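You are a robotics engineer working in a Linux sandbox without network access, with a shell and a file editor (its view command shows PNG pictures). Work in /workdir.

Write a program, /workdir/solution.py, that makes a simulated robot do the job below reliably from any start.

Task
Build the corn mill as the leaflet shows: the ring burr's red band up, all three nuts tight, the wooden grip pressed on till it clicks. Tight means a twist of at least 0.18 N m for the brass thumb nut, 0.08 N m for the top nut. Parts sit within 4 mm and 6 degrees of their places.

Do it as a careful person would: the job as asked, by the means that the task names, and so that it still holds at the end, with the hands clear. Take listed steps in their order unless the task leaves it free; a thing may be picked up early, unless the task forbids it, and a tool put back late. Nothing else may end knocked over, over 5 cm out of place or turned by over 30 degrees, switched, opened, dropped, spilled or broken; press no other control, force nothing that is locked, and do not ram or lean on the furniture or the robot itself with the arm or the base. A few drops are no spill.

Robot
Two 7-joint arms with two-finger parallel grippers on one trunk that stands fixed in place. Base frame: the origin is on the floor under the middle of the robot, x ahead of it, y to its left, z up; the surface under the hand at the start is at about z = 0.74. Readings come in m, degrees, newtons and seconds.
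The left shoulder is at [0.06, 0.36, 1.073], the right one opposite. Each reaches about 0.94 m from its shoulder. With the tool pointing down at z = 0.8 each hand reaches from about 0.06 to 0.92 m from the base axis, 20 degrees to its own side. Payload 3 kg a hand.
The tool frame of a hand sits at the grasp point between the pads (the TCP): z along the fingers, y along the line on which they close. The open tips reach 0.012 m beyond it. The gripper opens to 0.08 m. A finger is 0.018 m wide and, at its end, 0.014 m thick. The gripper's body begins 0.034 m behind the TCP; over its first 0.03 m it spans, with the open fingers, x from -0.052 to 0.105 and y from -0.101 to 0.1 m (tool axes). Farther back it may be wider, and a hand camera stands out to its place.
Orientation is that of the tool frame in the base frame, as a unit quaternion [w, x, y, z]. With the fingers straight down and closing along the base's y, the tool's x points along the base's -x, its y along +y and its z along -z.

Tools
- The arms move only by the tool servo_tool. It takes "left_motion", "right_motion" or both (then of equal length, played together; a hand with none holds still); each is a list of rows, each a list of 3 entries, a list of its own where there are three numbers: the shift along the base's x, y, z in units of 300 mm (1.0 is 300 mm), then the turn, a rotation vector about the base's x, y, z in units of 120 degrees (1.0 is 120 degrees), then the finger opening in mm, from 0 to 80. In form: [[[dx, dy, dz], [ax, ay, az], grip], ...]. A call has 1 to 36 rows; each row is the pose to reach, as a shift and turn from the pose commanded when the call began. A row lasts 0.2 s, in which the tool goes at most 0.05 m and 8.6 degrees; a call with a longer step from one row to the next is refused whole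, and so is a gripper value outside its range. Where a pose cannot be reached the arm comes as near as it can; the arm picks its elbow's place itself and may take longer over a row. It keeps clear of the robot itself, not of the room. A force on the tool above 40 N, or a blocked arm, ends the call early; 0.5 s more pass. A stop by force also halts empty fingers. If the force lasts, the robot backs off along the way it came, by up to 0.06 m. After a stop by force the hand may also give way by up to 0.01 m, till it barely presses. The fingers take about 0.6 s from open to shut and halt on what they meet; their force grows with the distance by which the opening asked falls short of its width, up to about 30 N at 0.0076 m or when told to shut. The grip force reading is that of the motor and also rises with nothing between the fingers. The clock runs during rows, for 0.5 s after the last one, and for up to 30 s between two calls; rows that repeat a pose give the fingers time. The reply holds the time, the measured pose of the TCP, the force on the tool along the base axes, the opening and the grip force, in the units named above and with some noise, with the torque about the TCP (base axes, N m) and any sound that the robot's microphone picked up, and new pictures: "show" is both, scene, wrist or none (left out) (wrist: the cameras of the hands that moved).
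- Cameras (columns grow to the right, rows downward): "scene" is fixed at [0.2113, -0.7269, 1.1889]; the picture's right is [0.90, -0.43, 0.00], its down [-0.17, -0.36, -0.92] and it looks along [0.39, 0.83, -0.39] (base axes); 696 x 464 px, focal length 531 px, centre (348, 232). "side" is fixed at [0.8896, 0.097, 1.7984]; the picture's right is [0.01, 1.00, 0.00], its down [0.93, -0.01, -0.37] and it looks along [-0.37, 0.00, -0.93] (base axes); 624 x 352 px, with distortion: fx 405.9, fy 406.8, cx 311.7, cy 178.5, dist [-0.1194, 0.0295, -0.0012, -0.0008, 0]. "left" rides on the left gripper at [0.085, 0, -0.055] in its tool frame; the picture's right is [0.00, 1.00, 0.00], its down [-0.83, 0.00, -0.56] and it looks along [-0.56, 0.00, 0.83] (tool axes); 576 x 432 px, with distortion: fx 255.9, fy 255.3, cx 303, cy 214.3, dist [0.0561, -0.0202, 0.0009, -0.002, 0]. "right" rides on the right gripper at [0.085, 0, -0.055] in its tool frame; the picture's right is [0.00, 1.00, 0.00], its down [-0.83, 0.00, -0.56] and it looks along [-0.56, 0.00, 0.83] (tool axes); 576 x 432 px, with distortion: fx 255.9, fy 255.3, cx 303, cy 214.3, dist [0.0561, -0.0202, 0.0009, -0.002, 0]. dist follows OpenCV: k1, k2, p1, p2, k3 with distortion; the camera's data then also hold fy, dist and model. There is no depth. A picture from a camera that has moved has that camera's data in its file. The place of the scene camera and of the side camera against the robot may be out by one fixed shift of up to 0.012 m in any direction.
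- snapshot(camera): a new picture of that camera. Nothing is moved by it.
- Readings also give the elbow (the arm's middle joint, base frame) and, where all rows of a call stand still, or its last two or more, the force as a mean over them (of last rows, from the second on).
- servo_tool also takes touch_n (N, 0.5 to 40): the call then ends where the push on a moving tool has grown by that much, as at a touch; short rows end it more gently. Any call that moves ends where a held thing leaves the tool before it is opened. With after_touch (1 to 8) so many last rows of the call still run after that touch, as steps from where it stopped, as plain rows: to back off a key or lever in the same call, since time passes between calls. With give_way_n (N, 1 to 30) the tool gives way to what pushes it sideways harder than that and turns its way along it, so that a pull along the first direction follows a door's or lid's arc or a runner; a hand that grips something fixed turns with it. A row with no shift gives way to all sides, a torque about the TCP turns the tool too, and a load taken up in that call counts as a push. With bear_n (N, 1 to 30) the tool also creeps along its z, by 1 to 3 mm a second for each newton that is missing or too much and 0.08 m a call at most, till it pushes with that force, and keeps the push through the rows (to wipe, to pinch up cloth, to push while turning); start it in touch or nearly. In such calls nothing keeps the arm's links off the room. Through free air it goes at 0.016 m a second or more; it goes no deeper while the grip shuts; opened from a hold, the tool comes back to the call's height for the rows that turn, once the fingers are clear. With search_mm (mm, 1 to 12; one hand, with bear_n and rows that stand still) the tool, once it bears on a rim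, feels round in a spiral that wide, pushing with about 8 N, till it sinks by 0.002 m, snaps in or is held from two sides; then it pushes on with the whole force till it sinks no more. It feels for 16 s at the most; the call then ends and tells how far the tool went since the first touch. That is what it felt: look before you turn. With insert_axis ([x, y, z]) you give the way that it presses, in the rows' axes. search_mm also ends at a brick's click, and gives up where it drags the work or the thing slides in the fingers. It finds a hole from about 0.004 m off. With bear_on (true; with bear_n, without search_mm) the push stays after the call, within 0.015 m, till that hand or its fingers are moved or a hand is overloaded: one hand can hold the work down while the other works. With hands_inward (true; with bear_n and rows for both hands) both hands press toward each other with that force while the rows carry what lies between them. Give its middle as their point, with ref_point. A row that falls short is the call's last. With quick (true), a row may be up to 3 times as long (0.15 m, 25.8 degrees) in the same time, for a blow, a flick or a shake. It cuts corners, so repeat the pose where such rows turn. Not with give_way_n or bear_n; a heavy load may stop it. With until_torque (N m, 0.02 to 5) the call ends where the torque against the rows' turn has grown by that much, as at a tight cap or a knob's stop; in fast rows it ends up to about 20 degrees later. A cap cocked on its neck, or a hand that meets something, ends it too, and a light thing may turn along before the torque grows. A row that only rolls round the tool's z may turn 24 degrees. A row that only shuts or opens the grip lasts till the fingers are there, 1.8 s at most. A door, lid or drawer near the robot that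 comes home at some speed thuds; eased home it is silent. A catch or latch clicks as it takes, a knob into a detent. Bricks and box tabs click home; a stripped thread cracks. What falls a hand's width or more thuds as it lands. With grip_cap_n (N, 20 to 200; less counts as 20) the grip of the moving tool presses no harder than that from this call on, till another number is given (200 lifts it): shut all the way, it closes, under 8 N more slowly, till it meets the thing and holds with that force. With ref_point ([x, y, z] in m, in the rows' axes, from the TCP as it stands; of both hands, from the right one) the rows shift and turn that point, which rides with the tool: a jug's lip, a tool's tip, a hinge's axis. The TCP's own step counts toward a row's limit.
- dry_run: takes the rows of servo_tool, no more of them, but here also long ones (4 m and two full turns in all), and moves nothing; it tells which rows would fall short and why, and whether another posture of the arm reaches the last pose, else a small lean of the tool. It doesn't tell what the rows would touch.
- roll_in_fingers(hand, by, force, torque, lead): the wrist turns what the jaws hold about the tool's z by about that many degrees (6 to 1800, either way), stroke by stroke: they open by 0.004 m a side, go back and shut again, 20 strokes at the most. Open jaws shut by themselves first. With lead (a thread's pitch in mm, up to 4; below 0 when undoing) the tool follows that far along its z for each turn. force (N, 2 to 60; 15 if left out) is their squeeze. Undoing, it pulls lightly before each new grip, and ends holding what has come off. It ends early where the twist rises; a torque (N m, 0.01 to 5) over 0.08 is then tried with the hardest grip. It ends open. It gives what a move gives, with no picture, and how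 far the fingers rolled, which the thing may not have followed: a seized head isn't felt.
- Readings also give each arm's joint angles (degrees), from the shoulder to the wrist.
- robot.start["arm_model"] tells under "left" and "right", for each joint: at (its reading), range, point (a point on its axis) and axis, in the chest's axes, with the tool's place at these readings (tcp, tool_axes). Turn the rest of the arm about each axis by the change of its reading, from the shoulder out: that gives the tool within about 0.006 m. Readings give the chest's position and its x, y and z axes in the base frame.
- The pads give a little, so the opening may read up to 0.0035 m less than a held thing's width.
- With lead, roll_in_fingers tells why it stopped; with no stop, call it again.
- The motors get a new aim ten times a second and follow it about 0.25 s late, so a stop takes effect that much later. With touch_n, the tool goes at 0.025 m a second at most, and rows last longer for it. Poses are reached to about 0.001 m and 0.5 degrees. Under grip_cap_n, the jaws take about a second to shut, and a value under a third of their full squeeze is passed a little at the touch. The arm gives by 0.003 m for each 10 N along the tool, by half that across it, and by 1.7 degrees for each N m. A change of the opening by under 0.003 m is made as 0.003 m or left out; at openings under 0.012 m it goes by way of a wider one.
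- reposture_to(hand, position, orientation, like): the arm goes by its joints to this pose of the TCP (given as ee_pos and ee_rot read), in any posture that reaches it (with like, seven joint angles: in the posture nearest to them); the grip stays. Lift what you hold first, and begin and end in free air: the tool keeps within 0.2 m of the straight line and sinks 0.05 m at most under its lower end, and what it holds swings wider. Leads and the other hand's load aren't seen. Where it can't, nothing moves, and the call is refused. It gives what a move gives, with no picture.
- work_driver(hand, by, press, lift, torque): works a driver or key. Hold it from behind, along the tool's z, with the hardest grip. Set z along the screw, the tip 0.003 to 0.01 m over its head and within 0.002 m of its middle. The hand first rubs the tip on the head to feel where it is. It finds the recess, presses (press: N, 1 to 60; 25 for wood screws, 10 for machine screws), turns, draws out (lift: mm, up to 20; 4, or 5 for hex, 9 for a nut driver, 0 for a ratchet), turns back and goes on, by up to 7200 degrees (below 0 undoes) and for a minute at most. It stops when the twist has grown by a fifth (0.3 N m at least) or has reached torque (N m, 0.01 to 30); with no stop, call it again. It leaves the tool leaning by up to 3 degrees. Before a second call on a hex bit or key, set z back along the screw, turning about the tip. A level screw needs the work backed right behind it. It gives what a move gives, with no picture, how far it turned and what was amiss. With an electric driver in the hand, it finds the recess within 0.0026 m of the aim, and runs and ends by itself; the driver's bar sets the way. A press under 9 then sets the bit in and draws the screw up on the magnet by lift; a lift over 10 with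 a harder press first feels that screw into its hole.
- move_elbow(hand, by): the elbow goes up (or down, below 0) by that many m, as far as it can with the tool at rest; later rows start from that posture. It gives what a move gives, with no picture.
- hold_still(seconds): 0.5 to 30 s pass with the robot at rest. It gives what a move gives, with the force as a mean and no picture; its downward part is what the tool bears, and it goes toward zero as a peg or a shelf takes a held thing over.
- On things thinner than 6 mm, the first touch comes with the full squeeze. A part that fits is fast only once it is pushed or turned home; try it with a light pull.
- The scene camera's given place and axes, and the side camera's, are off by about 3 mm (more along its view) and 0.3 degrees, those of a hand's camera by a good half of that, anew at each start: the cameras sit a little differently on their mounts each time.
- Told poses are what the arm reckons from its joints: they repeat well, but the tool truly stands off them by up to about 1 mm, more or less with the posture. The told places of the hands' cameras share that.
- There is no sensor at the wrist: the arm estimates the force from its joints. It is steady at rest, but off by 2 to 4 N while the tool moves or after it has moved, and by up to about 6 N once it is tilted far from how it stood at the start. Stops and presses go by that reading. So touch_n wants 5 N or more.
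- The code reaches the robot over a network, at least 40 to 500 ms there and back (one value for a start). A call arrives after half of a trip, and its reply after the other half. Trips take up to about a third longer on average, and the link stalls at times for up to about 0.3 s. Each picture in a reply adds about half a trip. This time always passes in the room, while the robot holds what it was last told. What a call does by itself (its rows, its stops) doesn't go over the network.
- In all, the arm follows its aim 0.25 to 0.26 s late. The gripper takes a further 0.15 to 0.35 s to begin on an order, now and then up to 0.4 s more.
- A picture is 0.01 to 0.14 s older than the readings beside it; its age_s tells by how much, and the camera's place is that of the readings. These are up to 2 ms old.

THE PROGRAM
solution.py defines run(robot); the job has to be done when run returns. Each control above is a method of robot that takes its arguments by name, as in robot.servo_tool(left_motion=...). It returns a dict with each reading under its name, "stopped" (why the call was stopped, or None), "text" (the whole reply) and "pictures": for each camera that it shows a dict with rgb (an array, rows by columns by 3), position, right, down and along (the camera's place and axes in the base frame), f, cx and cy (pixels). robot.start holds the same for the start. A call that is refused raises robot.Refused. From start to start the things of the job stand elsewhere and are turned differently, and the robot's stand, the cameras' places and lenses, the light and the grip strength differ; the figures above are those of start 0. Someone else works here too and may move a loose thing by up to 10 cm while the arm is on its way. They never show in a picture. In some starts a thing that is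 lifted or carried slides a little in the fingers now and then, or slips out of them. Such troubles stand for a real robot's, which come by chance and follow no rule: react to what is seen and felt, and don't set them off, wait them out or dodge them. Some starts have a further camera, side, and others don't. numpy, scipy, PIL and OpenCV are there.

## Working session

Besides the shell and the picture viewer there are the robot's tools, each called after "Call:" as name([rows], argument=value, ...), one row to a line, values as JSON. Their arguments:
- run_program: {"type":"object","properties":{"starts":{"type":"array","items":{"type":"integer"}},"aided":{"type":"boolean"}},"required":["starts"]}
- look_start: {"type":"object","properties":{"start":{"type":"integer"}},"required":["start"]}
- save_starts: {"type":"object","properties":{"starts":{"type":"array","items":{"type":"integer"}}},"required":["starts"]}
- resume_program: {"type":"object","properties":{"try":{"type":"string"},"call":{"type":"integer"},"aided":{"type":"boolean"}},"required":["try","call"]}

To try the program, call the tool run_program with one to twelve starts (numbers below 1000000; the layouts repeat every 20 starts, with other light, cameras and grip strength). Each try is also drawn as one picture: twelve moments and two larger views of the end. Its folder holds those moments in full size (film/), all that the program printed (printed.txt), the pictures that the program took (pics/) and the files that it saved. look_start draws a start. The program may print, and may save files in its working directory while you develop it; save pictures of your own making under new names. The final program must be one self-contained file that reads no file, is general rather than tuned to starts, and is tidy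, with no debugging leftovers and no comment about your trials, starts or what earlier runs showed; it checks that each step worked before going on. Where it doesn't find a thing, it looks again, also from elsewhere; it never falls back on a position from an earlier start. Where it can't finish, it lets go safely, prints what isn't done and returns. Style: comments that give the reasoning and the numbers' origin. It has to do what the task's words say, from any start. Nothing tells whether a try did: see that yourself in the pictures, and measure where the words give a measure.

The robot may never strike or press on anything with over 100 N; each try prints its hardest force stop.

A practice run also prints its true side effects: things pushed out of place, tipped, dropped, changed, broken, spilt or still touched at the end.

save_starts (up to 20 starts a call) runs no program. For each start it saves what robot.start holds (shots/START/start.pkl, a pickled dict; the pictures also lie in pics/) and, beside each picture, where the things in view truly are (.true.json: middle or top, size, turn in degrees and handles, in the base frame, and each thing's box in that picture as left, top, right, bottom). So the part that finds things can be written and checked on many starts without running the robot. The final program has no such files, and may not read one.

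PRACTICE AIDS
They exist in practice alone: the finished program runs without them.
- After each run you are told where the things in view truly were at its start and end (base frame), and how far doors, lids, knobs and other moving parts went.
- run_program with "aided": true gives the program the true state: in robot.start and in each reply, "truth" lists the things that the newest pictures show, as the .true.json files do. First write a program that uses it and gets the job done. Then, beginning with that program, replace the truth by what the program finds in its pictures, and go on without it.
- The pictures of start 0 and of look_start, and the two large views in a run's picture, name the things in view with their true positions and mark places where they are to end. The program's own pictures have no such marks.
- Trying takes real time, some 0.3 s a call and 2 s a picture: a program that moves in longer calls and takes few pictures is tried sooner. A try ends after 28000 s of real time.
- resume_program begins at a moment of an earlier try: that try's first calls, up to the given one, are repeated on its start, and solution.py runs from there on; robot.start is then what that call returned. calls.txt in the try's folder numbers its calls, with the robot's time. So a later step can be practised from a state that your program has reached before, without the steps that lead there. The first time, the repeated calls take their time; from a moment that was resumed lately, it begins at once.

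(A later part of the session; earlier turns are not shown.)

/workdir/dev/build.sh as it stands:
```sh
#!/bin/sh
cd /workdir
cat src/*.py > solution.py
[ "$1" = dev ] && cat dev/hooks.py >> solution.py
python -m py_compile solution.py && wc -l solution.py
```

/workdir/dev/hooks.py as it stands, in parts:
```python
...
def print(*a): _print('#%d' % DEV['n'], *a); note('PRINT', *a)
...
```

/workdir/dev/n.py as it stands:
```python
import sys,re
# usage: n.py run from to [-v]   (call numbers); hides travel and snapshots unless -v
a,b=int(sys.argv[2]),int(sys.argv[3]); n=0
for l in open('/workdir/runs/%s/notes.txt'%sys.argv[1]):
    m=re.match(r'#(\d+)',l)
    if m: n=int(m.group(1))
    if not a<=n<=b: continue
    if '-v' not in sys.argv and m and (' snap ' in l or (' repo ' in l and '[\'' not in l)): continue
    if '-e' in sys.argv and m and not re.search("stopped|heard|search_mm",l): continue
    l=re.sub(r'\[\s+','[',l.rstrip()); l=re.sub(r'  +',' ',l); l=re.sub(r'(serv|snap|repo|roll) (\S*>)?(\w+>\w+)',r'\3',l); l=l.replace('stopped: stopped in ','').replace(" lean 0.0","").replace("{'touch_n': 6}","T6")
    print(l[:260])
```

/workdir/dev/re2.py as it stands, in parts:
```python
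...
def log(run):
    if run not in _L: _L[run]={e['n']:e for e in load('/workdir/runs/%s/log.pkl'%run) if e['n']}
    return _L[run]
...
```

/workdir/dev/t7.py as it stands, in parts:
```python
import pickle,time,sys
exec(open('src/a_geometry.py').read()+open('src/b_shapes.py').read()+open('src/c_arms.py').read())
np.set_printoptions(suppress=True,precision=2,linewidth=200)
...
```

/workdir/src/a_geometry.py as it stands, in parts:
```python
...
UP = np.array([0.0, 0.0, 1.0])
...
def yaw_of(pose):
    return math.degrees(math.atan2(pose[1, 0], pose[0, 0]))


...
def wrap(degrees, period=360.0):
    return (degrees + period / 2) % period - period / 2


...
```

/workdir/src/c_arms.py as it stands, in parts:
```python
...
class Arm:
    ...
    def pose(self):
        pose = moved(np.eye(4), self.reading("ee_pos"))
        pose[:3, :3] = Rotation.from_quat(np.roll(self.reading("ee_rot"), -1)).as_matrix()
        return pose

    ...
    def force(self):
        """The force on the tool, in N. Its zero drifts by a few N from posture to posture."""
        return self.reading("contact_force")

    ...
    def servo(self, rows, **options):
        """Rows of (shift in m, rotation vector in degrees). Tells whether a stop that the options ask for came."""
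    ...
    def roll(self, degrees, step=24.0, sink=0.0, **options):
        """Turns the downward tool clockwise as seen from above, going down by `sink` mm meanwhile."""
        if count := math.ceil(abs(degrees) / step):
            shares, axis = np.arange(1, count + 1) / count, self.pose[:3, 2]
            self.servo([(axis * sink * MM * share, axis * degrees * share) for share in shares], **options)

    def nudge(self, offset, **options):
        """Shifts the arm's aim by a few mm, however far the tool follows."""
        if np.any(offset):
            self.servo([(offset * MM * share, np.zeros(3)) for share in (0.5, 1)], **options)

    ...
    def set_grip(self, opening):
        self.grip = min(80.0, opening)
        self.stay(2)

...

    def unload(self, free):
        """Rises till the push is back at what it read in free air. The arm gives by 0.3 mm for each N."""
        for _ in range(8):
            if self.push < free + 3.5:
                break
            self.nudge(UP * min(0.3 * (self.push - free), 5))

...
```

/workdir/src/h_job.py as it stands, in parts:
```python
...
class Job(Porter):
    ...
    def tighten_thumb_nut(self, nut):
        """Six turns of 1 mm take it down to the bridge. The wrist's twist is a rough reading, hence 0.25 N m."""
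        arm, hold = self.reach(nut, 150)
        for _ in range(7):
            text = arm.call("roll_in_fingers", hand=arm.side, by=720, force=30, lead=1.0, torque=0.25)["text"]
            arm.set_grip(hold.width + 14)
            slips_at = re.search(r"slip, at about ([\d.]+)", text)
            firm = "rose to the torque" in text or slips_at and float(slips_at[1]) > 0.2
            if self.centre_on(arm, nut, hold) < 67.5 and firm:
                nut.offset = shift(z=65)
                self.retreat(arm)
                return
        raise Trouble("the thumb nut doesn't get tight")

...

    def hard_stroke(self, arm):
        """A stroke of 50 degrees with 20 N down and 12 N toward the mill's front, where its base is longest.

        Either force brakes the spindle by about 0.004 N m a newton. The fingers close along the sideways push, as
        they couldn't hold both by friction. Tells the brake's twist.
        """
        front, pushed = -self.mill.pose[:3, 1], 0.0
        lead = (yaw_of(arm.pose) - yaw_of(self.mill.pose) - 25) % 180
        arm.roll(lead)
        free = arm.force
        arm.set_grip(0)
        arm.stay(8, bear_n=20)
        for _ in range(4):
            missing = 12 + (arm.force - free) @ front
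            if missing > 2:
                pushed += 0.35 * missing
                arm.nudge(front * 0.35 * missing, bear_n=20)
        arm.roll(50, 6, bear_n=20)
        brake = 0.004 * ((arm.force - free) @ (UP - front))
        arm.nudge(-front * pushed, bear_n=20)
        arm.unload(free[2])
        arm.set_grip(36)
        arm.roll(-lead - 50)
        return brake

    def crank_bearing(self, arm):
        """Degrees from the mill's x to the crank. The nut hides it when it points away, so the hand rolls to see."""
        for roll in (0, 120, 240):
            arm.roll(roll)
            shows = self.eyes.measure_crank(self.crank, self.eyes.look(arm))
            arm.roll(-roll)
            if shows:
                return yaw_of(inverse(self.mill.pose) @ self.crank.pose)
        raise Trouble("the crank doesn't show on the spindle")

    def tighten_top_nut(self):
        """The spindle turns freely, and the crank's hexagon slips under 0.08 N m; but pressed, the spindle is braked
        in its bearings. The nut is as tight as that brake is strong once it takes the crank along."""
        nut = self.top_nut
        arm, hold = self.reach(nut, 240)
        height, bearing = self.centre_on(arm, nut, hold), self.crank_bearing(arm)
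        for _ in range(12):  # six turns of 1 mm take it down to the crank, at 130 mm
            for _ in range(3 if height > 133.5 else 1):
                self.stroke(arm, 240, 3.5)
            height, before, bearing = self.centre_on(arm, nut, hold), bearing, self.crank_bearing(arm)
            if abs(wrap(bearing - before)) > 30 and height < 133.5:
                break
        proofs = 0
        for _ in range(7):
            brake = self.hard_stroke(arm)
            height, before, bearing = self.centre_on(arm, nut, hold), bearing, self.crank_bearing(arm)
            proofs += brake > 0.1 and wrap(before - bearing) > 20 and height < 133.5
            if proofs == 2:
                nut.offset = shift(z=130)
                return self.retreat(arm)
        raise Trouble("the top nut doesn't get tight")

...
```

```bash
cd /workdir; d=$(ls -d runs/* | tail -1); grep -E "REL|PRINT|xstroke>roll.*bear" $d/notes.txt | sed 's/  */ /g' | cut -c1-200
```

```text
REL start None -58.0 [0.469, 0.048, 0.82] 177.0
REL plain None -60.0 [0.469, 0.048, 0.82] 177.0
REL plain None -62.0 [0.469, 0.048, 0.82] 177.0
REL plain None -62.0 [0.469, 0.048, 0.82] 177.0
#500 t1176 serv experiment>xstroke>roll l p[ -0.1 -2.9 200.3] yaw -25 lean 3 F[ 2.9 14.2 17.3] w24.7 {'bear_n': 20} 
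REL (20, 12, 3) None -111.0 [0.469, 0.048, 0.82] 177.0
#518 t1201 serv experiment>xstroke>roll l p[ 0.4 -3.2 198.3] yaw -25 lean 4 F[ 6.2 18.4 20.1] w24.8 {'bear_n': 20} 
REL (20, 18, 3) None -161.0 [0.469, 0.048, 0.82] 177.0
#536 t1225 serv experiment>xstroke>roll l p[ 0.2 -3.1 193.8] yaw -25 lean 4 F[ 5.5 15.6 26.3] w25.2 {'bear_n': 25} 
REL (25, 18, 3) None 147.0 [0.469, 0.048, 0.82] 177.0
#555 t1251 serv experiment>xstroke>roll l p[ -0.7 -2.1 193.9] yaw -25 lean 5 F[ 2.7 22.0 26.9] w25.0 {'bear_n': 25} 
REL (25, 22, 4) None 107.0 [0.469, 0.048, 0.82] 177.0
#572 t1272 serv experiment>xstroke>roll l p[ -2.1 -3.2 193.8] yaw -161 lean 5 F[ 2.7 19.5 25.6] w25.0 {'bear_n': 25} 
REL (25, 22, 4, -40) None 151.0 [0.469, 0.048, 0.82] 177.0
#591 t1296 serv experiment>xstroke>roll l p[ -1.2 -3.2 199.7] yaw -25 lean 5 F[ 3.4 15.0 21.7] w24.7 {'bear_n': 20} 
REL (20, 18, 3) None 106.0 [0.469, 0.048, 0.82] 177.0
#607 t1318 serv experiment>xstroke>roll l p[ -1.0 -4.2 200.7] yaw -25 lean 4 F[ 4.9 12.9 20.4] w24.8 {'bear_n': 20} 
REL (20, 18, 3) None 54.0 [0.469, 0.048, 0.82] 177.0
#625 t1342 serv experiment>xstroke>roll l p[ -1.6 -3.6 199.7] yaw -161 lean 6 F[ 3.0 21.0 26.6] w24.7 {'bear_n': 25} 
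REL (25, 22, 4, -40) None 93.0 [0.469, 0.048, 0.82] 177.0
#643 t1366 serv experiment>xstroke>roll l p[ -1.5 -4.1 200.2] yaw -25 lean 4 F[ 2.3 6.9 26.8] w24.6 {'bear_n': 25} 
REL (25, 12, 3) None 47.0 [0.469, 0.048, 0.82] 177.0
#660 t1392 serv experiment>xstroke>roll l p[ -1.8 -3.4 200.4] yaw -25 lean 3 F[ 6.0 8.8 25.3] w24.8 {'bear_n': 25} 
REL (25, 12, 3) None -3.0 [0.469, 0.048, 0.82] 177.0
PRINT The mill is built.
```

```bash
cd /workdir/dev && python - <<'E'
from re2 import *
for run in ('020_start229','021_start229'):
  for n,e in list(log(run).items())[:16]:
    T={t['name']:t for t in e['truth'] or []}
    print(run,n,[k[:5] for k in T], T.get('top nut',{}).get('yaw'), T.get('crank',{}).get('yaw'), T.get('cone burr',{}).get('yaw'))
E
```

```text
020_start229 421 ['mill ', 'meal ', 'spind', 'cone ', 'ring ', 'coppe', 'bridg', 'space', 'crank', 'brass', 'top n', 'woode', 'peg b', 'mill '] -58.0 179.0 -2.0
020_start229 424 ['mill ', 'meal ', 'spind', 'cone ', 'ring ', 'coppe', 'bridg', 'space', 'crank', 'brass', 'top n', 'woode', 'peg b', 'mill '] -58.0 179.0 -2.0
020_start229 428 ['mill ', 'meal ', 'spind', 'cone ', 'ring ', 'coppe', 'bridg', 'space', 'crank', 'brass', 'top n', 'woode', 'peg b', 'mill '] -58.0 179.0 -2.0
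020_start229 431 ['mill ', 'meal ', 'spind', 'cone ', 'ring ', 'coppe', 'bridg', 'space', 'crank', 'brass', 'top n', 'woode', 'peg b', 'mill '] -58.0 179.0 -2.0
020_start229 451 ['mill ', 'meal ', 'spind', 'cone ', 'ring ', 'coppe', 'bridg', 'space', 'crank', 'brass', 'top n', 'woode', 'peg b', 'mill '] -60.0 178.0 -6.0
020_start229 454 ['mill ', 'meal ', 'spind', 'cone ', 'ring ', 'coppe', 'bridg', 'space', 'crank', 'brass', 'top n', 'woode', 'peg b', 'mill '] -60.0 178.0 -6.0
020_start229 474 ['mill ', 'meal ', 'spind', 'cone ', 'ring ', 'coppe', 'bridg', 'space', 'crank', 'brass', 'top n', 'woode', 'peg b', 'mill '] -62.0 178.0 -10.0
020_start229 477 ['mill ', 'meal ', 'spind', 'cone ', 'ring ', 'coppe', 'bridg', 'space', 'crank', 'brass', 'top n', 'woode', 'peg b', 'mill '] -62.0 178.0 -10.0
020_start229 485 ['mill ', 'meal ', 'spind', 'cone ', 'ring ', 'coppe', 'bridg', 'space', 'crank', 'brass', 'top n', 'woode', 'peg b', 'mill '] 58.0 177.0 -11.0
020_start229 488 ['mill ', 'meal ', 'spind', 'cone ', 'ring ', 'coppe', 'bridg', 'space', 'crank', 'brass', 'top n', 'woode', 'peg b', 'mill '] 58.0 177.0 -11.0
020_start229 496 ['mill ', 'meal ', 'spind', 'cone ', 'ring ', 'coppe', 'bridg', 'space', 'crank', 'brass', 'top n', 'woode', 'peg b', 'mill '] 179.0 176.0 -12.0
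020_start229 499 ['mill ', 'meal ', 'spind', 'cone ', 'ring ', 'coppe', 'bridg', 'space', 'crank', 'brass', 'top n', 'woode', 'peg b', 'mill '] 179.0 176.0 -12.0
020_start229 507 ['mill ', 'meal ', 'spind', 'cone ', 'ring ', 'coppe', 'bridg', 'space', 'crank', 'brass', 'top n', 'woode', 'peg b', 'mill '] -62.0 160.0 -29.0
020_start229 510 ['mill ', 'meal ', 'spind', 'cone ', 'ring ', 'coppe', 'bridg', 'space', 'crank', 'brass', 'top n', 'woode', 'peg b', 'mill '] -62.0 160.0 -29.0
020_start229 518 ['mill ', 'meal ', 'spind', 'cone ', 'ring ', 'coppe', 'bridg', 'space', 'crank', 'brass', 'top n', 'woode', 'peg b', 'mill '] 59.0 -71.0 97.0
020_start229 521 ['mill ', 'meal ', 'spind', 'cone ', 'ring ', 'coppe', 'bridg', 'space', 'crank', 'brass', 'top n', 'woode', 'peg b', 'mill '] 59.0 -71.0 97.0
021_start229 421 ['mill ', 'meal ', 'cone ', 'ring ', 'coppe', 'bridg', 'space', 'crank', 'brass', 'top n', 'woode', 'peg b', 'mill '] -58.0 179.0 -2.0
021_start229 424 ['mill ', 'meal ', 'cone ', 'ring ', 'coppe', 'bridg', 'space', 'crank', 'brass', 'top n', 'woode', 'peg b', 'mill '] -58.0 179.0 -2.0
021_start229 428 ['mill ', 'meal ', 'cone ', 'ring ', 'coppe', 'bridg', 'space', 'crank', 'brass', 'top n', 'woode', 'peg b', 'mill '] -58.0 179.0 -2.0
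021_start229 449 ['mill ', 'meal ', 'cone ', 'ring ', 'coppe', 'bridg', 'space', 'crank', 'brass', 'top n', 'woode', 'peg b', 'mill '] -60.0 178.0 -7.0
021_start229 470 ['mill ', 'meal ', 'cone ', 'ring ', 'coppe', 'bridg', 'space', 'crank', 'brass', 'top n', 'woode', 'peg b', 'mill '] -62.0 178.0 -10.0
021_start229 491 ['mill ', 'meal ', 'cone ', 'ring ', 'coppe', 'bridg', 'space', 'crank', 'brass', 'top n', 'woode', 'peg b', 'mill '] -62.0 152.0 -31.0
021_start229 508 ['mill ', 'meal ', 'cone ', 'ring ', 'coppe', 'bridg', 'space', 'crank', 'brass', 'top n', 'woode', 'peg b', 'mill '] -111.0 119.0 -61.0
021_start229 526 ['mill ', 'meal ', 'cone ', 'ring ', 'coppe', 'bridg', 'space', 'crank', 'brass', 'top n', 'woode', 'peg b', 'mill '] -161.0 73.0 -110.0
021_start229 545 ['mill ', 'meal ', 'cone ', 'ring ', 'coppe', 'bridg', 'space', 'crank', 'brass', 'top n', 'woode', 'peg b', 'mill '] 147.0 36.0 -157.0
021_start229 563 ['mill ', 'meal ', 'cone ', 'ring ', 'coppe', 'bridg', 'space', 'crank', 'brass', 'top n', 'woode', 'peg b', 'mill '] 107.0 -4.0 163.0
021_start229 581 ['mill ', 'meal ', 'cone ', 'ring ', 'coppe', 'bridg', 'space', 'crank', 'brass', 'top n', 'woode', 'peg b', 'mill '] 151.0 2.0 176.0
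021_start229 598 ['mill ', 'meal ', 'cone ', 'ring ', 'coppe', 'bridg', 'space', 'crank', 'brass', 'top n', 'woode', 'peg b', 'mill '] 106.0 -15.0 152.0
021_start229 615 ['mill ', 'meal ', 'cone ', 'ring ', 'coppe', 'bridg', 'space', 'crank', 'brass', 'top n', 'woode', 'peg b', 'mill '] 54.0 -64.0 103.0
021_start229 634 ['mill ', 'meal ', 'cone ', 'ring ', 'coppe', 'bridg', 'space', 'crank', 'brass', 'top n', 'woode', 'peg b', 'mill '] 93.0 -63.0 109.0
021_start229 651 ['mill ', 'meal ', 'cone ', 'ring ', 'coppe', 'bridg', 'space', 'crank', 'brass', 'top n', 'woode', 'peg b', 'mill '] 47.0 -73.0 94.0
021_start229 668 ['mill ', 'meal ', 'cone ', 'ring ', 'coppe', 'bridg', 'space', 'crank', 'brass', 'top n', 'woode', 'peg b', 'mill '] -3.0 -114.0 53.0
```

```bash
cd /workdir && python - <<'E'
def sub(path, old, new):
    s=open(path).read(); assert s.count(old)==1,(path,old,s.count(old)); open(path,'w').write(s.replace(old,new))
f='src/h_job.py'
s=open(f).read()
i=s.index('    def hard_stroke'); j=s.index('    def crank_bearing')
s=s[:i]+'''    def hard_stroke(self, arm):
        """A stroke of 50 degrees with 25 N down and 16 N toward the mill's front, where its base is longest.

        The fingers close along the sideways push, as they couldn't hold both by friction, and lean with it. Either
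        force brakes the spindle by about 0.003 N m a newton. Tells that brake's twist.
        """
        front = -self.mill.pose[:3, 1]
        lead = (yaw_of(arm.pose) - yaw_of(self.mill.pose) - 25) % 180
        arm.roll(lead)
        arm.servo([(np.zeros(3), 3 * np.cross(UP, front))])
        free = arm.force
        arm.set_grip(0)
        arm.press(-25 * UP, free)
        arm.press(-25 * UP + 16 * front, free)
        arm.roll(50, 6, sink=2)  # the pads creep down the nut meanwhile
        brake = 0.003 * (arm.force - free) @ (UP - front)
        arm.press(-15 * UP, free)
        arm.press(np.zeros(3), free)
        arm.set_grip(36)
        arm.roll(-lead - 50)
        return brake

'''+s[j:]
open(f,'w').write(s)
sub(f,'''        for _ in range(7):
            brake = self.hard_stroke(arm)''','''        for _ in range(8):  # the brake's strength wavers, and the nut keeps the best of it
            brake = self.hard_stroke(arm)''')
sub(f,"proofs += brake > 0.1 and wrap(before - bearing) > 20 and height < 133.5\n            if proofs == 2:","proofs += brake > 0.1 and wrap(before - bearing) > 15 and height < 133.5\n            if proofs == 3:")
f='src/c_arms.py'
sub(f,'''    def unload(self, free):''','''    def press(self, force, free):
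        """Shifts the arm's aim till the downward tool pushes with a force. `free` is the reading in free air."""
        for _ in range(6):
            missing = force + self.force - free
            if np.linalg.norm(missing) < 2.5:
                break
            self.nudge(np.clip(missing * [0.25, 0.25, 0.42], -7, 7))  # mm for each N: the give of arm and pads

    def unload(self, free):''')
E
cat > dev/nut.py <<'E'
import sys; from re2 import *
for run in sys.argv[1:]:
    prev=None; out=[]; first=None
    for n,e in log(run).items():
        T={t['name']:t for t in e['truth'] or []}
        ref='spindle' if 'spindle' in T else 'cone burr'
        if 'top nut' in T and ref in T and 0.9<T['top nut']['centre'][2]<0.94:
            r=wrap(T['top nut']['yaw']-T[ref]['yaw'])
            if first is None: first=(r,ref)
            r=(n,T['top nut']['yaw'],2160-wrap(r-first[0]))
            if prev is None or r[1:]!=prev[1:]: out.append('#%d:%.0f'%(n,r[2]))
            prev=r
    print(run,first,' '.join(out))
E
cd dev; python nut.py 021_start229; cd ..; dev/build.sh dev
```

```text
021_start229 (-56.0, 'cone burr') #421:2160 #449:2157 #470:2156 #491:2135 #508:2154 #526:2155 #545:2160 #563:2160 #581:2129 #598:2150 #615:2153 #634:2120 #651:2151 #668:2160
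2178 solution.py
```

Call:
run_program(starts=[300,301,302,303,304,306], aided=true)

```text
start 300: the program ran to its end; ended at 1393 s after 731 calls; force stops 1, the hardest at 40 N; side effects: none; picture: runs/022_start300/film.png
truly, at the start (base frame, m): mill body middle [0.555, 0.115, 0.82], turned 174.0 degrees; meal drawer middle [0.473, 0.332, 0.758], turned -72.0 degrees; spindle middle [0.64, 0.309, 0.818], turned -86.0 degrees; cone burr middle [0.687, 0.221, 0.754], turned -90.0 degrees; ring burr middle [0.667, 0.418, 0.754], turned -93.0 degrees; copper hopper middle [0.506, 0.472, 0.765], turned 157.0 degrees; bridge middle [0.735, -0.196, 0.746], turned 172.0 degrees; spacer middle [0.716, -0.02, 0.75], turned 178.0 degrees; crank middle [0.677, -0.281, 0.751], turned -18.0 degrees; brass thumb nut middle [0.64, -0.114, 0.747], turned -38.0 degrees; brass thumb nut middle [0.403, 0.014, 0.747], turned -115.0 degrees; top nut middle [0.533, -0.339, 0.75], turned 128.0 degrees; wooden grip middle [0.514, -0.11, 0.756], turned -75.0 degrees; peg block middle [0.64, 0.309, 0.75], turned -86.0 degrees; mill leaflet middle [0.875, 0.091, 0.873], turned -89.0 degrees
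truly, at the end (base frame, m): mill body middle [0.555, 0.116, 0.82], turned 174.0 degrees; meal drawer middle [0.555, 0.118, 0.772], turned 174.0 degrees; spindle middle [0.552, 0.094, 0.862], turned -138.0 degrees; cone burr middle [0.552, 0.094, 0.823], turned 47.0 degrees; ring burr middle [0.552, 0.093, 0.821], turned -147.0 degrees; copper hopper middle [0.553, 0.093, 0.852], turned 153.0 degrees; bridge middle [0.553, 0.094, 0.884], turned 173.0 degrees; spacer middle [0.552, 0.095, 0.9], turned -38.0 degrees; crank middle [0.512, 0.1, 0.919], turned 173.0 degrees; brass thumb nut middle [0.489, 0.1, 0.897], turned -4.0 degrees; brass thumb nut middle [0.616, 0.086, 0.897], turned 97.0 degrees; top nut middle [0.552, 0.095, 0.931], turned 173.0 degrees; wooden grip middle [0.473, 0.104, 0.932], turned -53.0 degrees
#174 Trouble: the bridge slipped out of the fingers.
#546 Trouble: the right arm was stopped: stopped in row 9 (right hand): the force on the tool passed its limit at 40 N (the readings are from after the stop); the commanded pose is now the measured one.
#729 The mill is built.

start 301: the program ran to its end; ended at 1620 s after 676 calls; force stops 0; side effects: none; picture: runs/022_start301/film.png
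truly, at the start (base frame, m): mill body middle [0.458, 0.007, 0.82], turned -91.0 degrees; meal drawer middle [0.293, 0.251, 0.758], turned 83.0 degrees; spindle middle [0.486, 0.219, 0.818], turned -90.0 degrees; cone burr middle [0.424, 0.468, 0.754], turned 38.0 degrees; ring burr middle [0.581, 0.278, 0.754], turned 139.0 degrees; copper hopper middle [0.293, 0.437, 0.765], turned 152.0 degrees; bridge middle [0.529, -0.229, 0.746], turned 9.0 degrees; spacer middle [0.53, 0.142, 0.75], turned -107.0 degrees; crank middle [0.296, 0.033, 0.751], turned 138.0 degrees; brass thumb nut middle [0.315, -0.11, 0.747], turned -178.0 degrees; brass thumb nut middle [0.309, 0.127, 0.747], turned 132.0 degrees; top nut middle [0.609, -0.16, 0.75], turned 163.0 degrees; wooden grip middle [0.404, -0.208, 0.756], turned -22.0 degrees; peg block middle [0.486, 0.219, 0.75], turned -90.0 degrees; mill leaflet middle [0.764, 0.002, 0.873], turned -85.0 degrees
truly, at the end (base frame, m): mill body middle [0.457, 0.008, 0.82], turned -90.0 degrees; meal drawer middle [0.455, 0.009, 0.772], turned -90.0 degrees; spindle middle [0.479, 0.008, 0.862], turned -101.0 degrees; cone burr middle [0.48, 0.008, 0.823], turned 17.0 degrees; ring burr middle [0.48, 0.008, 0.821], turned 93.0 degrees; copper hopper middle [0.479, 0.009, 0.852], turned 19.0 degrees; bridge middle [0.479, 0.009, 0.884], turned 89.0 degrees; spacer middle [0.48, 0.008, 0.9], turned 58.0 degrees; crank middle [0.479, -0.032, 0.919], turned -91.0 degrees; brass thumb nut middle [0.48, 0.072, 0.897], turned -30.0 degrees; brass thumb nut middle [0.479, -0.056, 0.897], turned 138.0 degrees; top nut middle [0.479, 0.007, 0.931], turned -148.0 degrees; wooden grip middle [0.478, -0.072, 0.932], turned 11.0 degrees
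#22 Trouble: the drawer isn't where it was.
#674 The mill is built.

start 302: the program ran to its end; ended at 1465 s after 734 calls; force stops 1, the hardest at 40 N; side effects: none; picture: runs/022_start302/film.png
truly, at the start (base frame, m): mill body middle [0.406, -0.009, 0.82], turned -91.0 degrees; meal drawer middle [0.339, 0.179, 0.758], turned -71.0 degrees; spindle middle [0.496, 0.136, 0.818], turned -97.0 degrees; cone burr middle [0.504, 0.263, 0.754], turned 67.0 degrees; ring burr middle [0.56, 0.339, 0.754], turned -98.0 degrees; copper hopper middle [0.379, 0.322, 0.765], turned 179.0 degrees; bridge middle [0.57, -0.27, 0.746], turned -148.0 degrees; spacer middle [0.231, -0.155, 0.75], turned -178.0 degrees; crank middle [0.392, -0.173, 0.751], turned -179.0 degrees; brass thumb nut middle [0.454, -0.264, 0.747], turned 28.0 degrees; brass thumb nut middle [0.242, -0.05, 0.747], turned -37.0 degrees; top nut middle [0.283, -0.285, 0.75], turned 64.0 degrees; wooden grip middle [0.385, -0.237, 0.756], turned 137.0 degrees; peg block middle [0.496, 0.136, 0.75], turned -97.0 degrees; mill leaflet middle [0.715, 0.036, 0.873], turned -108.0 degrees
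truly, at the end (base frame, m): mill body middle [0.405, -0.01, 0.82], turned -92.0 degrees; meal drawer middle [0.402, -0.01, 0.772], turned -92.0 degrees; spindle middle [0.427, -0.011, 0.862], turned -163.0 degrees; cone burr middle [0.427, -0.011, 0.823], turned 77.0 degrees; ring burr middle [0.427, -0.01, 0.821], turned -100.0 degrees; copper hopper middle [0.427, -0.01, 0.852], turned -120.0 degrees; bridge middle [0.426, -0.01, 0.884], turned -93.0 degrees; spacer middle [0.427, -0.011, 0.9], turned 118.0 degrees; crank middle [0.426, -0.051, 0.919], turned -91.0 degrees; brass thumb nut middle [0.425, -0.074, 0.897], turned 0.0 degrees; brass thumb nut middle [0.43, 0.053, 0.897], turned -82.0 degrees; top nut middle [0.427, -0.012, 0.931], turned 161.0 degrees; wooden grip middle [0.425, -0.091, 0.932], turned 152.0 degrees
#432 Trouble: the left arm can't go there.
#435 Trouble: the left arm can't go there.
#437 Trouble: the left arm can't go there.
#721 The mill is built.

start 303: the program ran to its end; ended at 1466 s after 707 calls; force stops 0; side effects: none; picture: runs/022_start303/film.png
truly, at the start (base frame, m): mill body middle [0.552, -0.12, 0.82], turned 84.0 degrees; meal drawer middle [0.448, 0.108, 0.758], turned -67.0 degrees; spindle middle [0.667, 0.102, 0.818], turned -72.0 degrees; cone burr middle [0.708, 0.009, 0.754], turned -158.0 degrees; ring burr middle [0.655, 0.249, 0.754], turned 133.0 degrees; copper hopper middle [0.483, 0.283, 0.765], turned 157.0 degrees; bridge middle [0.783, -0.329, 0.746], turned -168.0 degrees; spacer middle [0.684, -0.087, 0.75], turned -171.0 degrees; crank middle [0.63, -0.458, 0.751], turned 119.0 degrees; brass thumb nut middle [0.377, -0.086, 0.747], turned 60.0 degrees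; brass thumb nut middle [0.407, -0.256, 0.747], turned -71.0 degrees; top nut middle [0.325, -0.025, 0.75], turned 67.0 degrees; wooden grip middle [0.394, -0.404, 0.756], turned 1.0 degrees; peg block middle [0.667, 0.102, 0.75], turned -72.0 degrees; mill leaflet middle [0.85, -0.059, 0.873], turned -88.0 degrees
truly, at the end (base frame, m): mill body middle [0.557, -0.123, 0.82], turned 81.0 degrees; meal drawer middle [0.56, -0.124, 0.772], turned 81.0 degrees; spindle middle [0.536, -0.119, 0.862], turned -107.0 degrees; cone burr middle [0.535, -0.119, 0.823], turned 16.0 degrees; ring burr middle [0.535, -0.12, 0.821], turned -86.0 degrees; copper hopper middle [0.535, -0.12, 0.852], turned -65.0 degrees; bridge middle [0.536, -0.12, 0.884], turned 81.0 degrees; spacer middle [0.536, -0.119, 0.9], turned 170.0 degrees; crank middle [0.541, -0.08, 0.919], turned 84.0 degrees; brass thumb nut middle [0.544, -0.056, 0.897], turned 28.0 degrees; brass thumb nut middle [0.525, -0.183, 0.897], turned 140.0 degrees; top nut middle [0.537, -0.119, 0.931], turned 46.0 degrees; wooden grip middle [0.546, -0.04, 0.932], turned -140.0 degrees
#106 Trouble: the hand met something on its way to the cone burr.
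#114 Trouble: the hand met something on its way to the cone burr.
#122 Trouble: the hand met something on its way to the cone burr.
#134 Trouble: the hand met something on its way to the cone burr.
#145 Trouble: the hand met something on its way to the cone burr.
#705 The mill is built.

start 304: the program ran to its end; ended at 1320 s after 660 calls; force stops 0; side effects: none; picture: runs/022_start304/film.png
truly, at the start (base frame, m): mill body middle [0.458, 0.06, 0.82], turned -95.0 degrees; meal drawer middle [0.343, 0.338, 0.758], turned 85.0 degrees; spindle middle [0.539, 0.212, 0.818], turned -85.0 degrees; cone burr middle [0.454, 0.342, 0.754], turned 160.0 degrees; ring burr middle [0.591, 0.431, 0.754], turned -126.0 degrees; copper hopper middle [0.376, 0.498, 0.765], turned 122.0 degrees; bridge middle [0.677, -0.204, 0.746], turned -71.0 degrees; spacer middle [0.567, -0.157, 0.75], turned -114.0 degrees; crank middle [0.449, -0.181, 0.751], turned 88.0 degrees; brass thumb nut middle [0.278, 0.017, 0.747], turned -8.0 degrees; brass thumb nut middle [0.275, 0.114, 0.747], turned -51.0 degrees; top nut middle [0.293, -0.182, 0.75], turned -19.0 degrees; wooden grip middle [0.575, -0.096, 0.756], turned -176.0 degrees; peg block middle [0.539, 0.212, 0.75], turned -85.0 degrees; mill leaflet middle [0.745, 0.149, 0.873], turned -84.0 degrees
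truly, at the end (base frame, m): mill body middle [0.459, 0.06, 0.82], turned -95.0 degrees; meal drawer middle [0.456, 0.06, 0.772], turned -95.0 degrees; spindle middle [0.481, 0.058, 0.862], turned -108.0 degrees; cone burr middle [0.481, 0.058, 0.823], turned 141.0 degrees; ring burr middle [0.481, 0.058, 0.821], turned -176.0 degrees; copper hopper middle [0.481, 0.059, 0.852], turned 22.0 degrees; bridge middle [0.481, 0.058, 0.884], turned -96.0 degrees; spacer middle [0.482, 0.057, 0.9], turned 134.0 degrees; crank middle [0.478, 0.018, 0.919], turned -96.0 degrees; brass thumb nut middle [0.476, -0.006, 0.897], turned -9.0 degrees; brass thumb nut middle [0.487, 0.122, 0.897], turned 179.0 degrees; top nut middle [0.482, 0.057, 0.931], turned 31.0 degrees; wooden grip middle [0.474, -0.022, 0.932], turned -167.0 degrees; roller middle [0.518, -0.74, 0.763], turned 0.0 degrees
#658 The mill is built.

start 306: the program ran to its end; ended at 1540 s after 720 calls; force stops 2, the hardest at 40 N; side effects: none; picture: runs/022_start306/film.png
truly, at the start (base frame, m): mill body middle [0.414, -0.063, 0.82], turned -88.0 degrees; meal drawer middle [0.302, 0.105, 0.758], turned -73.0 degrees; spindle middle [0.48, 0.124, 0.818], turned -79.0 degrees; cone burr middle [0.564, 0.021, 0.754], turned -174.0 degrees; ring burr middle [0.456, 0.213, 0.754], turned -105.0 degrees; copper hopper middle [0.328, 0.324, 0.765], turned -146.0 degrees; bridge middle [0.493, -0.219, 0.746], turned 8.0 degrees; spacer middle [0.236, -0.03, 0.75], turned -76.0 degrees; crank middle [0.538, -0.362, 0.751], turned 54.0 degrees; brass thumb nut middle [0.462, -0.413, 0.747], turned -109.0 degrees; brass thumb nut middle [0.28, -0.13, 0.747], turned 107.0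 degrees; top nut middle [0.303, -0.322, 0.75], turned 100.0 degrees; wooden grip middle [0.31, -0.217, 0.756], turned -175.0 degrees; mill leaflet middle [0.766, -0.117, 0.873], turned -85.0 degrees; peg block middle [0.48, 0.124, 0.75], turned -79.0 degrees
truly, at the end (base frame, m): mill body middle [0.412, -0.061, 0.82], turned -86.0 degrees; meal drawer middle [0.409, -0.062, 0.772], turned -86.0 degrees; spindle middle [0.434, -0.06, 0.862], turned -98.0 degrees; cone burr middle [0.434, -0.06, 0.823], turned 83.0 degrees; ring burr middle [0.435, -0.06, 0.821], turned 108.0 degrees; copper hopper middle [0.434, -0.06, 0.852], turned -50.0 degrees; bridge middle [0.434, -0.06, 0.884], turned 93.0 degrees; spacer middle [0.435, -0.06, 0.9], turned -105.0 degrees; crank middle [0.436, -0.1, 0.919], turned -87.0 degrees; brass thumb nut middle [0.438, -0.124, 0.897], turned 34.0 degrees; brass thumb nut middle [0.43, 0.004, 0.897], turned -102.0 degrees; top nut middle [0.434, -0.061, 0.931], turned 5.0 degrees; wooden grip middle [0.438, -0.14, 0.932], turned -172.0 degrees; mustard powder tin middle [0.338, 0.87, 0.749], turned -90.0 degrees
#176 Trouble: the right arm was stopped: stopped in row 1 (right hand): the force on the tool passed its limit at 40 N (the readings are from after the stop); the commanded pose is now the measured one.
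#191 Trouble: the left arm was stopped: stopped in row 1 (left hand): the force on the tool passed its limit at 40 N (the readings are from after the stop); the commanded pose is now the measured one.
#415 Trouble: the left arm can't go there.
#418 Trouble: the left arm can't go there.
#421 Trouble: the left arm can't go there.
#708 The mill is built.
```

```bash
cd /workdir; for d in runs/022*; do echo $d; cat $d/printed.txt | cut -c1-200; done; cd dev; python nut.py $(cd ../runs; ls -d 022*)
```

```text
runs/022_start300
#174 Trouble: the bridge slipped out of the fingers.
#546 Trouble: the right arm was stopped: stopped in row 9 (right hand): the force on the tool passed its limit at 40 N (the readings are from after the stop); the commanded pose is now the measured on
#729 The mill is built.
runs/022_start301
#22 Trouble: the drawer isn't where it was.
#674 The mill is built.
runs/022_start302
#432 Trouble: the left arm can't go there.
#435 Trouble: the left arm can't go there.
#437 Trouble: the left arm can't go there.
#721 The mill is built.
runs/022_start303
#106 Trouble: the hand met something on its way to the cone burr.
#114 Trouble: the hand met something on its way to the cone burr.
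#122 Trouble: the hand met something on its way to the cone burr.
#134 Trouble: the hand met something on its way to the cone burr.
#145 Trouble: the hand met something on its way to the cone burr.
#705 The mill is built.
runs/022_start304
#658 The mill is built.
runs/022_start306
#176 Trouble: the right arm was stopped: stopped in row 1 (right hand): the force on the tool passed its limit at 40 N (the readings are from after the stop); the commanded pose is now the measured on
#191 Trouble: the left arm was stopped: stopped in row 1 (left hand): the force on the tool passed its limit at 40 N (the readings are from after the stop); the commanded pose is now the measured one.
#415 Trouble: the left arm can't go there.
#418 Trouble: the left arm can't go there.
#421 Trouble: the left arm can't go there.
#708 The mill is built.
022_start300 (-49.0, 'spindle') #396:2160 #430:2154 #453:2148 #464:2027 #475:2264 #490:2136 #505:2141 #530:2160 #555:2159 #573:2160 #603:2160 #629:2160 #658:2160 #682:2160 #711:2160 #729:2160
022_start301 (-47.0, 'spindle') #397:2160 #434:2157 #457:2154 #468:2032 #479:2271 #490:2139 #501:2143 #527:2160 #554:2160 #580:2160 #604:2160 #617:2160 #626:2160 #655:2160 #674:2160
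022_start302 (-36.0, 'spindle') #467:2160 #504:2155 #527:2151 #538:2030 #549:2269 #560:2137 #571:2142 #595:2160 #625:2160 #650:2160 #674:2160 #703:2160 #721:2160
022_start303 (154.0, 'spindle') #460:2160 #494:2154 #517:2146 #528:2025 #539:2264 #550:2133 #565:2141 #587:2157 #610:2161 #634:2161 #705:2161
022_start304 (137.0, 'spindle') #387:2160 #421:2154 #444:2148 #455:2026 #466:2265 #477:2136 #488:2141 #514:2159 #544:2159 #569:2159 #593:2158 #602:2159 #611:2158 #640:2159 #658:2158
022_start306 (100.0, 'spindle') #450:2160 #484:2155 #507:2155 #530:2137 #541:2143 #568:2156 #592:2157 #616:2157 #640:2157 #649:2157 #658:2157 #708:2157
```

```bash
cd /workdir
python dev/n.py 022_start303 96 160 | cut -c1-200 | head -70
```

```text
#96 t169 stack>retreat l p[0.1 -0.6 214.6] yaw -120 lean 0 F[-0.5 0.5 0.3] w15.4
 measure_mill mill body [529.2 -118.3 740.1] yaw 83.4 ERR[-0.7 0.3 0.1] dyaw -0.6 sup (0.6s)
 measure_pin spindle [-0.0 -0.0 50.0] yaw 0.0 lean 0.3 ERR[-0.3 -0.6 0.1] dyaw 0.4 trueyaw -67.0 sup 0.54/110 (0.1s)
 measure_rise spindle [-0.1 -0.2 50.4] yaw 0.0 lean 0.2 ERR[-0.3 -0.7 0.6] dyaw 0.4 trueyaw -67.0 sup 0.56/110 (0.0s)
==== STEP 5 fit the cone burr at call 98 cpu 38
 PLAN cone burr left hold 1 cost 2.8
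#99 t176 surround>set_grip l p[0.1 -0.8 214.8] yaw -120 lean 0 F[-0.6 0.7 0.6] w36.6
 confirm cone burr [146.3 -163.3 -0.1] yaw 141.6 ERR[-0.6 -0.3 0.0] sup 0.66/165 (0.2s)
 confirm peg block [234.6 -111.5 -0.1] yaw -65.8 ERR[0.0 0.2 0.0] dyaw -0.4 sup 0.90/196 (0.1s)
#104 t182 surround>advance l p[143.8 -165.4 84.7] yaw 142 lean 45 F[-1.7 1.5 1.3] w36.6 T6 ['the left forearm leant on something, up to 46 N', 'hardest press of base, trunk or arm so far: 45 N', 'stop
#105 t183 surround>advance l p[144.0 -165.1 84.5] yaw 142 lean 45 F[-1.8 1.5 1.2] w36.6 ['the left forearm leant on something, up to 12 N', 'hardest press of base, trunk or arm so far: 45 N', 'stops s
#106 t184 surround>advance l p[142.0 -166.2 84.0] yaw 142 lean 45 F[-2.3 2.0 2.5] w36.6 T6 ['the left forearm leant on something, up to 45 N', 'hardest press of base, trunk or arm so far: 45 N', 'stop
PRINT Trouble: the hand met something on its way to the cone burr.
#107 t190 serv recover l p[143.1 -166.2 213.9] yaw 142 lean 45 F[-2.4 0.4 -1.4] w36.6 {'touch_n': 15} ['the left forearm leant on something, up to 18 N', 'hardest press of base, trunk or arm so far: 4
 PLAN cone burr left hold 2 cost 4.0
#108 t194 surround>set_grip l p[143.1 -166.2 213.8] yaw 142 lean 45 F[-2.4 0.4 -1.4] w36.6 ['hardest press of base, trunk or arm so far: 45 N', 'stops so far: 2']
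#109 t195 travel>reposture l p[146.1 -163.8 90.4] yaw 142 lean 42 F[-2.2 1.0 0.9] w36.6 q[52 53 -22 83 -35 47 -71] ['hardest press of base, trunk or arm so far: 45 N', 'stops so far: 2']
 confirm cone burr [146.6 -163.2 -0.1] yaw 141.6 ERR[-0.4 -0.2 0.0] sup 0.63/160 (0.2s)
 confirm peg block [234.7 -111.3 -0.1] yaw -65.7 ERR[0.1 0.3 0.0] dyaw -0.3 sup 0.85/199 (0.1s)
#112 t199 surround>advance l p[144.8 -155.4 86.0] yaw 142 lean 42 F[-2.6 -0.6 -0.5] w36.6 T6 ['the left forearm leant on something, up to 43 N', 'hardest press of base, trunk or arm so far: 45 N', 'st
#113 t200 surround>advance l p[145.0 -155.7 86.8] yaw 142 lean 42 F[-2.1 -0.6 -0.5] w36.6 ['hardest press of base, trunk or arm so far: 45 N', 'stops so far: 3']
#114 t202 surround>advance l p[145.1 -161.9 71.8] yaw 142 lean 42 F[-1.2 0.9 0.6] w36.6 T6 ['the left forearm leant on something, up to 37 N', 'hardest press of base, trunk or arm so far: 45 N', 'stop
PRINT Trouble: the hand met something on its way to the cone burr.
#115 t208 serv recover l p[145.3 -162.0 213.5] yaw 142 lean 42 F[-1.4 -0.1 -0.4] w36.6 {'touch_n': 15} ['the left forearm leant on something, up to 11 N', 'hardest press of base, trunk or arm so far: 
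 PLAN cone burr left hold 0 cost 4.2
#116 t215 surround>set_grip l p[145.2 -162.0 213.9] yaw 142 lean 42 F[-1.5 -0.1 -0.2] w36.6 ['hardest press of base, trunk or arm so far: 45 N', 'stops so far: 4']
#117 t216 travel>reposture l p[146.5 -163.0 90.0] yaw 142 lean 48 F[-2.4 1.1 -0.6] w36.6 q[54 54 -22 83 -41 49 -66] ['hardest press of base, trunk or arm so far: 45 N', 'stops so far: 4']
 confirm cone burr [146.1 -163.1 -0.1] yaw 141.6 ERR[-0.9 -0.1 0.0] sup 0.64/168 (0.4s)
 confirm peg block [234.3 -111.2 -0.1] yaw -65.7 ERR[-0.3 0.4 0.0] dyaw -0.3 sup 0.89/168 (0.1s)
#120 t219 surround>advance l p[146.6 -163.2 79.8] yaw 142 lean 48 F[-1.7 0.0 0.6] w36.6 T6 ['the left forearm leant on something, up to 19 N', 'hardest press of base, trunk or arm so far: 45 N', 'stop
#121 t220 surround>advance l p[146.6 -163.3 81.4] yaw 142 lean 48 F[-1.6 0.1 0.1] w36.6 ['hardest press of base, trunk or arm so far: 45 N', 'stops so far: 5']
#122 t221 surround>advance l p[144.2 -165.7 81.0] yaw 141 lean 48 F[-2.1 -2.0 -2.6] w36.6 T6 ['the left forearm leant on something, up to 40 N', 'hardest press of base, trunk or arm so far: 45 N', 'st
PRINT Trouble: the hand met something on its way to the cone burr.
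#123 t227 serv recover l p[143.8 -166.1 214.5] yaw 142 lean 48 F[-3.1 -0.5 -0.5] w36.6 {'touch_n': 15} ['the left forearm leant on something, up to 30 N', 'hardest press of base, trunk or arm so far: 
 PLAN cone burr right hold 1 cost 4.4
#124 t233 surround>set_grip r p[-604.0 160.9 409.6] yaw -128 lean 0 F[-0.9 0.1 1.8] w35.7 ['hardest press of base, trunk or arm so far: 45 N', 'stops so far: 6']
#125 t236 travel>reposture l p[651.6 -28.4 334.2] yaw -124 lean 20 F[-1.8 -0.1 -0.1] w36.6 q[2 8 -13 109 -20 64 -41] ['hardest press of base, trunk or arm so far: 45 N', 'stops so far: 6']
#126 t239 travel>reposture l p[785.8 321.8 410.3] yaw -38 lean 0 F[-1.1 -0.1 -0.6] w36.6 q[-52 -26 -2 133 -1 73 -9] ['hardest press of base, trunk or arm so far: 45 N', 'stops so far: 6']
#127 t241 travel>reposture r p[-285.1 -226.5 336.8] yaw -167 lean 41 F[-2.3 -1.9 0.6] w35.7 q[-8 11 -3 112 52 42 30] ['hardest press of base, trunk or arm so far: 45 N', 'stops so far: 6']
#128 t243 travel>reposture r p[146.3 -163.2 89.6] yaw 141 lean 45 F[-1.4 -2.4 0.0] w35.7 q[40 47 -7 91 107 11 70] ['hardest press of base, trunk or arm so far: 45 N', 'stops so far: 6']
 confirm cone burr [146.3 -164.1 -0.1] yaw 141.6 ERR[-0.6 -1.1 0.0] sup 0.60/166 (0.3s)
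 confirm peg block [234.6 -111.8 -0.1] yaw -65.6 ERR[-0.1 -0.1 0.0] dyaw -0.2 sup 0.86/197 (0.1s)
#131 t247 surround>advance r p[146.4 -164.2 58.1] yaw 141 lean 45 F[-0.7 -0.4 2.2] w35.7 T6 ['hardest press of base, trunk or arm so far: 45 N', 'stops so far: 6']
 confirm cone burr [146.5 -163.9 -0.1] yaw 141.6 ERR[-0.5 -0.9 0.0] sup 0.54/197 0.54/197 (0.4s)
 confirm peg block [234.6 -111.7 -0.1] yaw -65.5 ERR[0.0 -0.0 0.0] dyaw -0.1 sup 0.85/248 (0.1s)
#134 t250 surround>advance r p[147.2 -166.8 34.8] yaw 142 lean 45 F[-1.0 -0.3 0.6] w35.7 T6 ['the right wrist leant on something, up to 18 N', 'hardest press of base, trunk or arm so far: 45 N', 'stop
PRINT Trouble: the hand met something on its way to the cone burr.
#135 t258 serv recover r p[145.7 -163.7 209.6] yaw 142 lean 45 F[-1.9 -1.1 0.0] w35.7 {'touch_n': 15} ['the right wrist leant on something, up to 20 N', 'hardest press of base, trunk or arm so far: 45
 PLAN cone burr left hold 1 cost 4.9
#136 t263 surround>set_grip l p[785.9 321.1 409.6] yaw -38 lean 0 F[-0.6 1.2 -1.0] w36.6 ['hardest press of base, trunk or arm so far: 45 N', 'stops so far: 6']
#137 t266 travel>reposture r p[-296.1 -193.1 360.8] yaw -169 lean 35 F[-1.5 -2.1 0.2] w35.7 q[-3 4 -9 117 40 43 43] ['hardest press of base, trunk or arm so far: 45 N', 'stops so far: 6']
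#138 t269 travel>reposture r p[-604.1 160.9 410.0] yaw -128 lean 0 F[0.3 -2.3 1.1] w35.7 q[-52 -26 -2 133 -1 73 -9] ['hardest press of base, trunk or arm so far: 45 N', 'stops so far: 6']
#139 t272 travel>reposture l p[470.0 20.0 397.5] yaw -124 lean 0 F[-1.0 0.1 -0.6] w36.6 q[0 -10 0 120 0 70 -39] ['hardest press of base, trunk or arm so far: 45 N', 'stops so far: 6']
#140 t275 travel>reposture l p[146.9 -164.1 90.3] yaw 142 lean 45 F[-0.9 0.2 1.5] w36.6 q[53 54 -23 83 -38 48 -69] ['hardest press of base, trunk or arm so far: 45 N', 'stops so far: 6']
 confirm cone burr [146.3 -163.3 -0.1] yaw 141.6 ERR[-0.6 -0.2 0.0] sup 0.62/168 (0.2s)
 confirm peg block [234.6 -111.2 -0.1] yaw -65.7 ERR[-0.1 0.4 0.0] dyaw -0.3 sup 0.88/198 (0.1s)
#143 t278 surround>advance l p[144.1 -165.6 78.3] yaw 142 lean 45 F[-1.6 0.9 1.6] w36.6 T6 ['the left forearm leant on something, up to 46 N', 'hardest press of base, trunk or arm so far: 46 N', 'stop
#144 t280 surround>advance l p[144.2 -166.1 78.8] yaw 142 lean 45 F[-1.9 0.2 0.3] w36.6 ['the left forearm leant on something, up to 20 N', 'hardest press of base, trunk or arm so far: 46 N', 'stops s
#145 t282 surround>advance l p[146.6 -159.2 86.9] yaw 142 lean 45 F[-2.8 -1.7 0.1] w36.6 T6 ['the left forearm leant on something, up to 42 N', 'hardest press of base, trunk or arm so far: 46 N', 'sto
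PRINT Trouble: the hand met something on its way to the cone burr.
#146 t287 serv recover l p[147.2 -159.0 214.8] yaw 142 lean 45 F[-2.4 1.0 -1.3] w36.6 {'touch_n': 15} ['hardest press of base, trunk or arm so far: 46 N', 'stops so far: 8']
 PLAN cone burr right hold 2 cost 4.6
#147 t293 surround>set_grip r p[-604.1 161.1 409.7] yaw -128 lean 0 F[-1.1 -1.4 2.0] w35.7 ['hardest press of base, trunk or arm so far: 46 N', 'stops so far: 8']
#148 t296 travel>reposture l p[649.0 -24.9 334.6] yaw -124 lean 19 F[-2.4 -2.2 0.0] w36.6 q[2 7 -13 110 -20 63 -42] ['hardest press of base, trunk or arm so far: 46 N', 'stops so far: 8']
#149 t298 travel>reposture l p[786.6 322.1 409.9] yaw -38 lean 0 F[-1.0 -1.1 -1.3] w36.6 q[-52 -26 -2 133 -1 73 -9] ['hardest press of base, trunk or arm so far: 46 N', 'stops so far: 8']
#150 t300 travel>reposture r p[-384.9 -163.8 309.3] yaw -43 lean 17 F[-1.2 -0.7 1.9] w35.7 q[0 12 -11 108 -17 62 -42] ['hardest press of base, trunk or arm so far: 46 N', 'stops so far: 8']
#151 t303 travel>reposture r p[146.4 -163.3 140.4] yaw 51 lean 42 F[-1.1 -1.8 0.9] w35.7 q[53 50 -21 81 -34 52 -74] ['hardest press of base, trunk or arm so far: 46 N', 'stops so far: 8']
#152 t304 travel>reposture r p[146.7 -163.3 89.7] yaw 51 lean 42 F[-0.3 -1.8 1.3] w35.7 q[52 55 -20 80 -34 49 -71] ['hardest press of base, trunk or arm so far: 46 N', 'stops so far: 8']
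 confirm cone burr [146.5 -164.0 -0.1] yaw 51.6 ERR[-0.5 -1.0 0.0] sup 0.66/160 (0.4s)
#155 t307 surround>advance r p[147.1 -163.7 58.2] yaw 52 lean 42 F[1.1 -1.0 2.9] w35.7 T6 ['hardest press of base, trunk or arm so far: 46 N', 'stops so far: 8']
```

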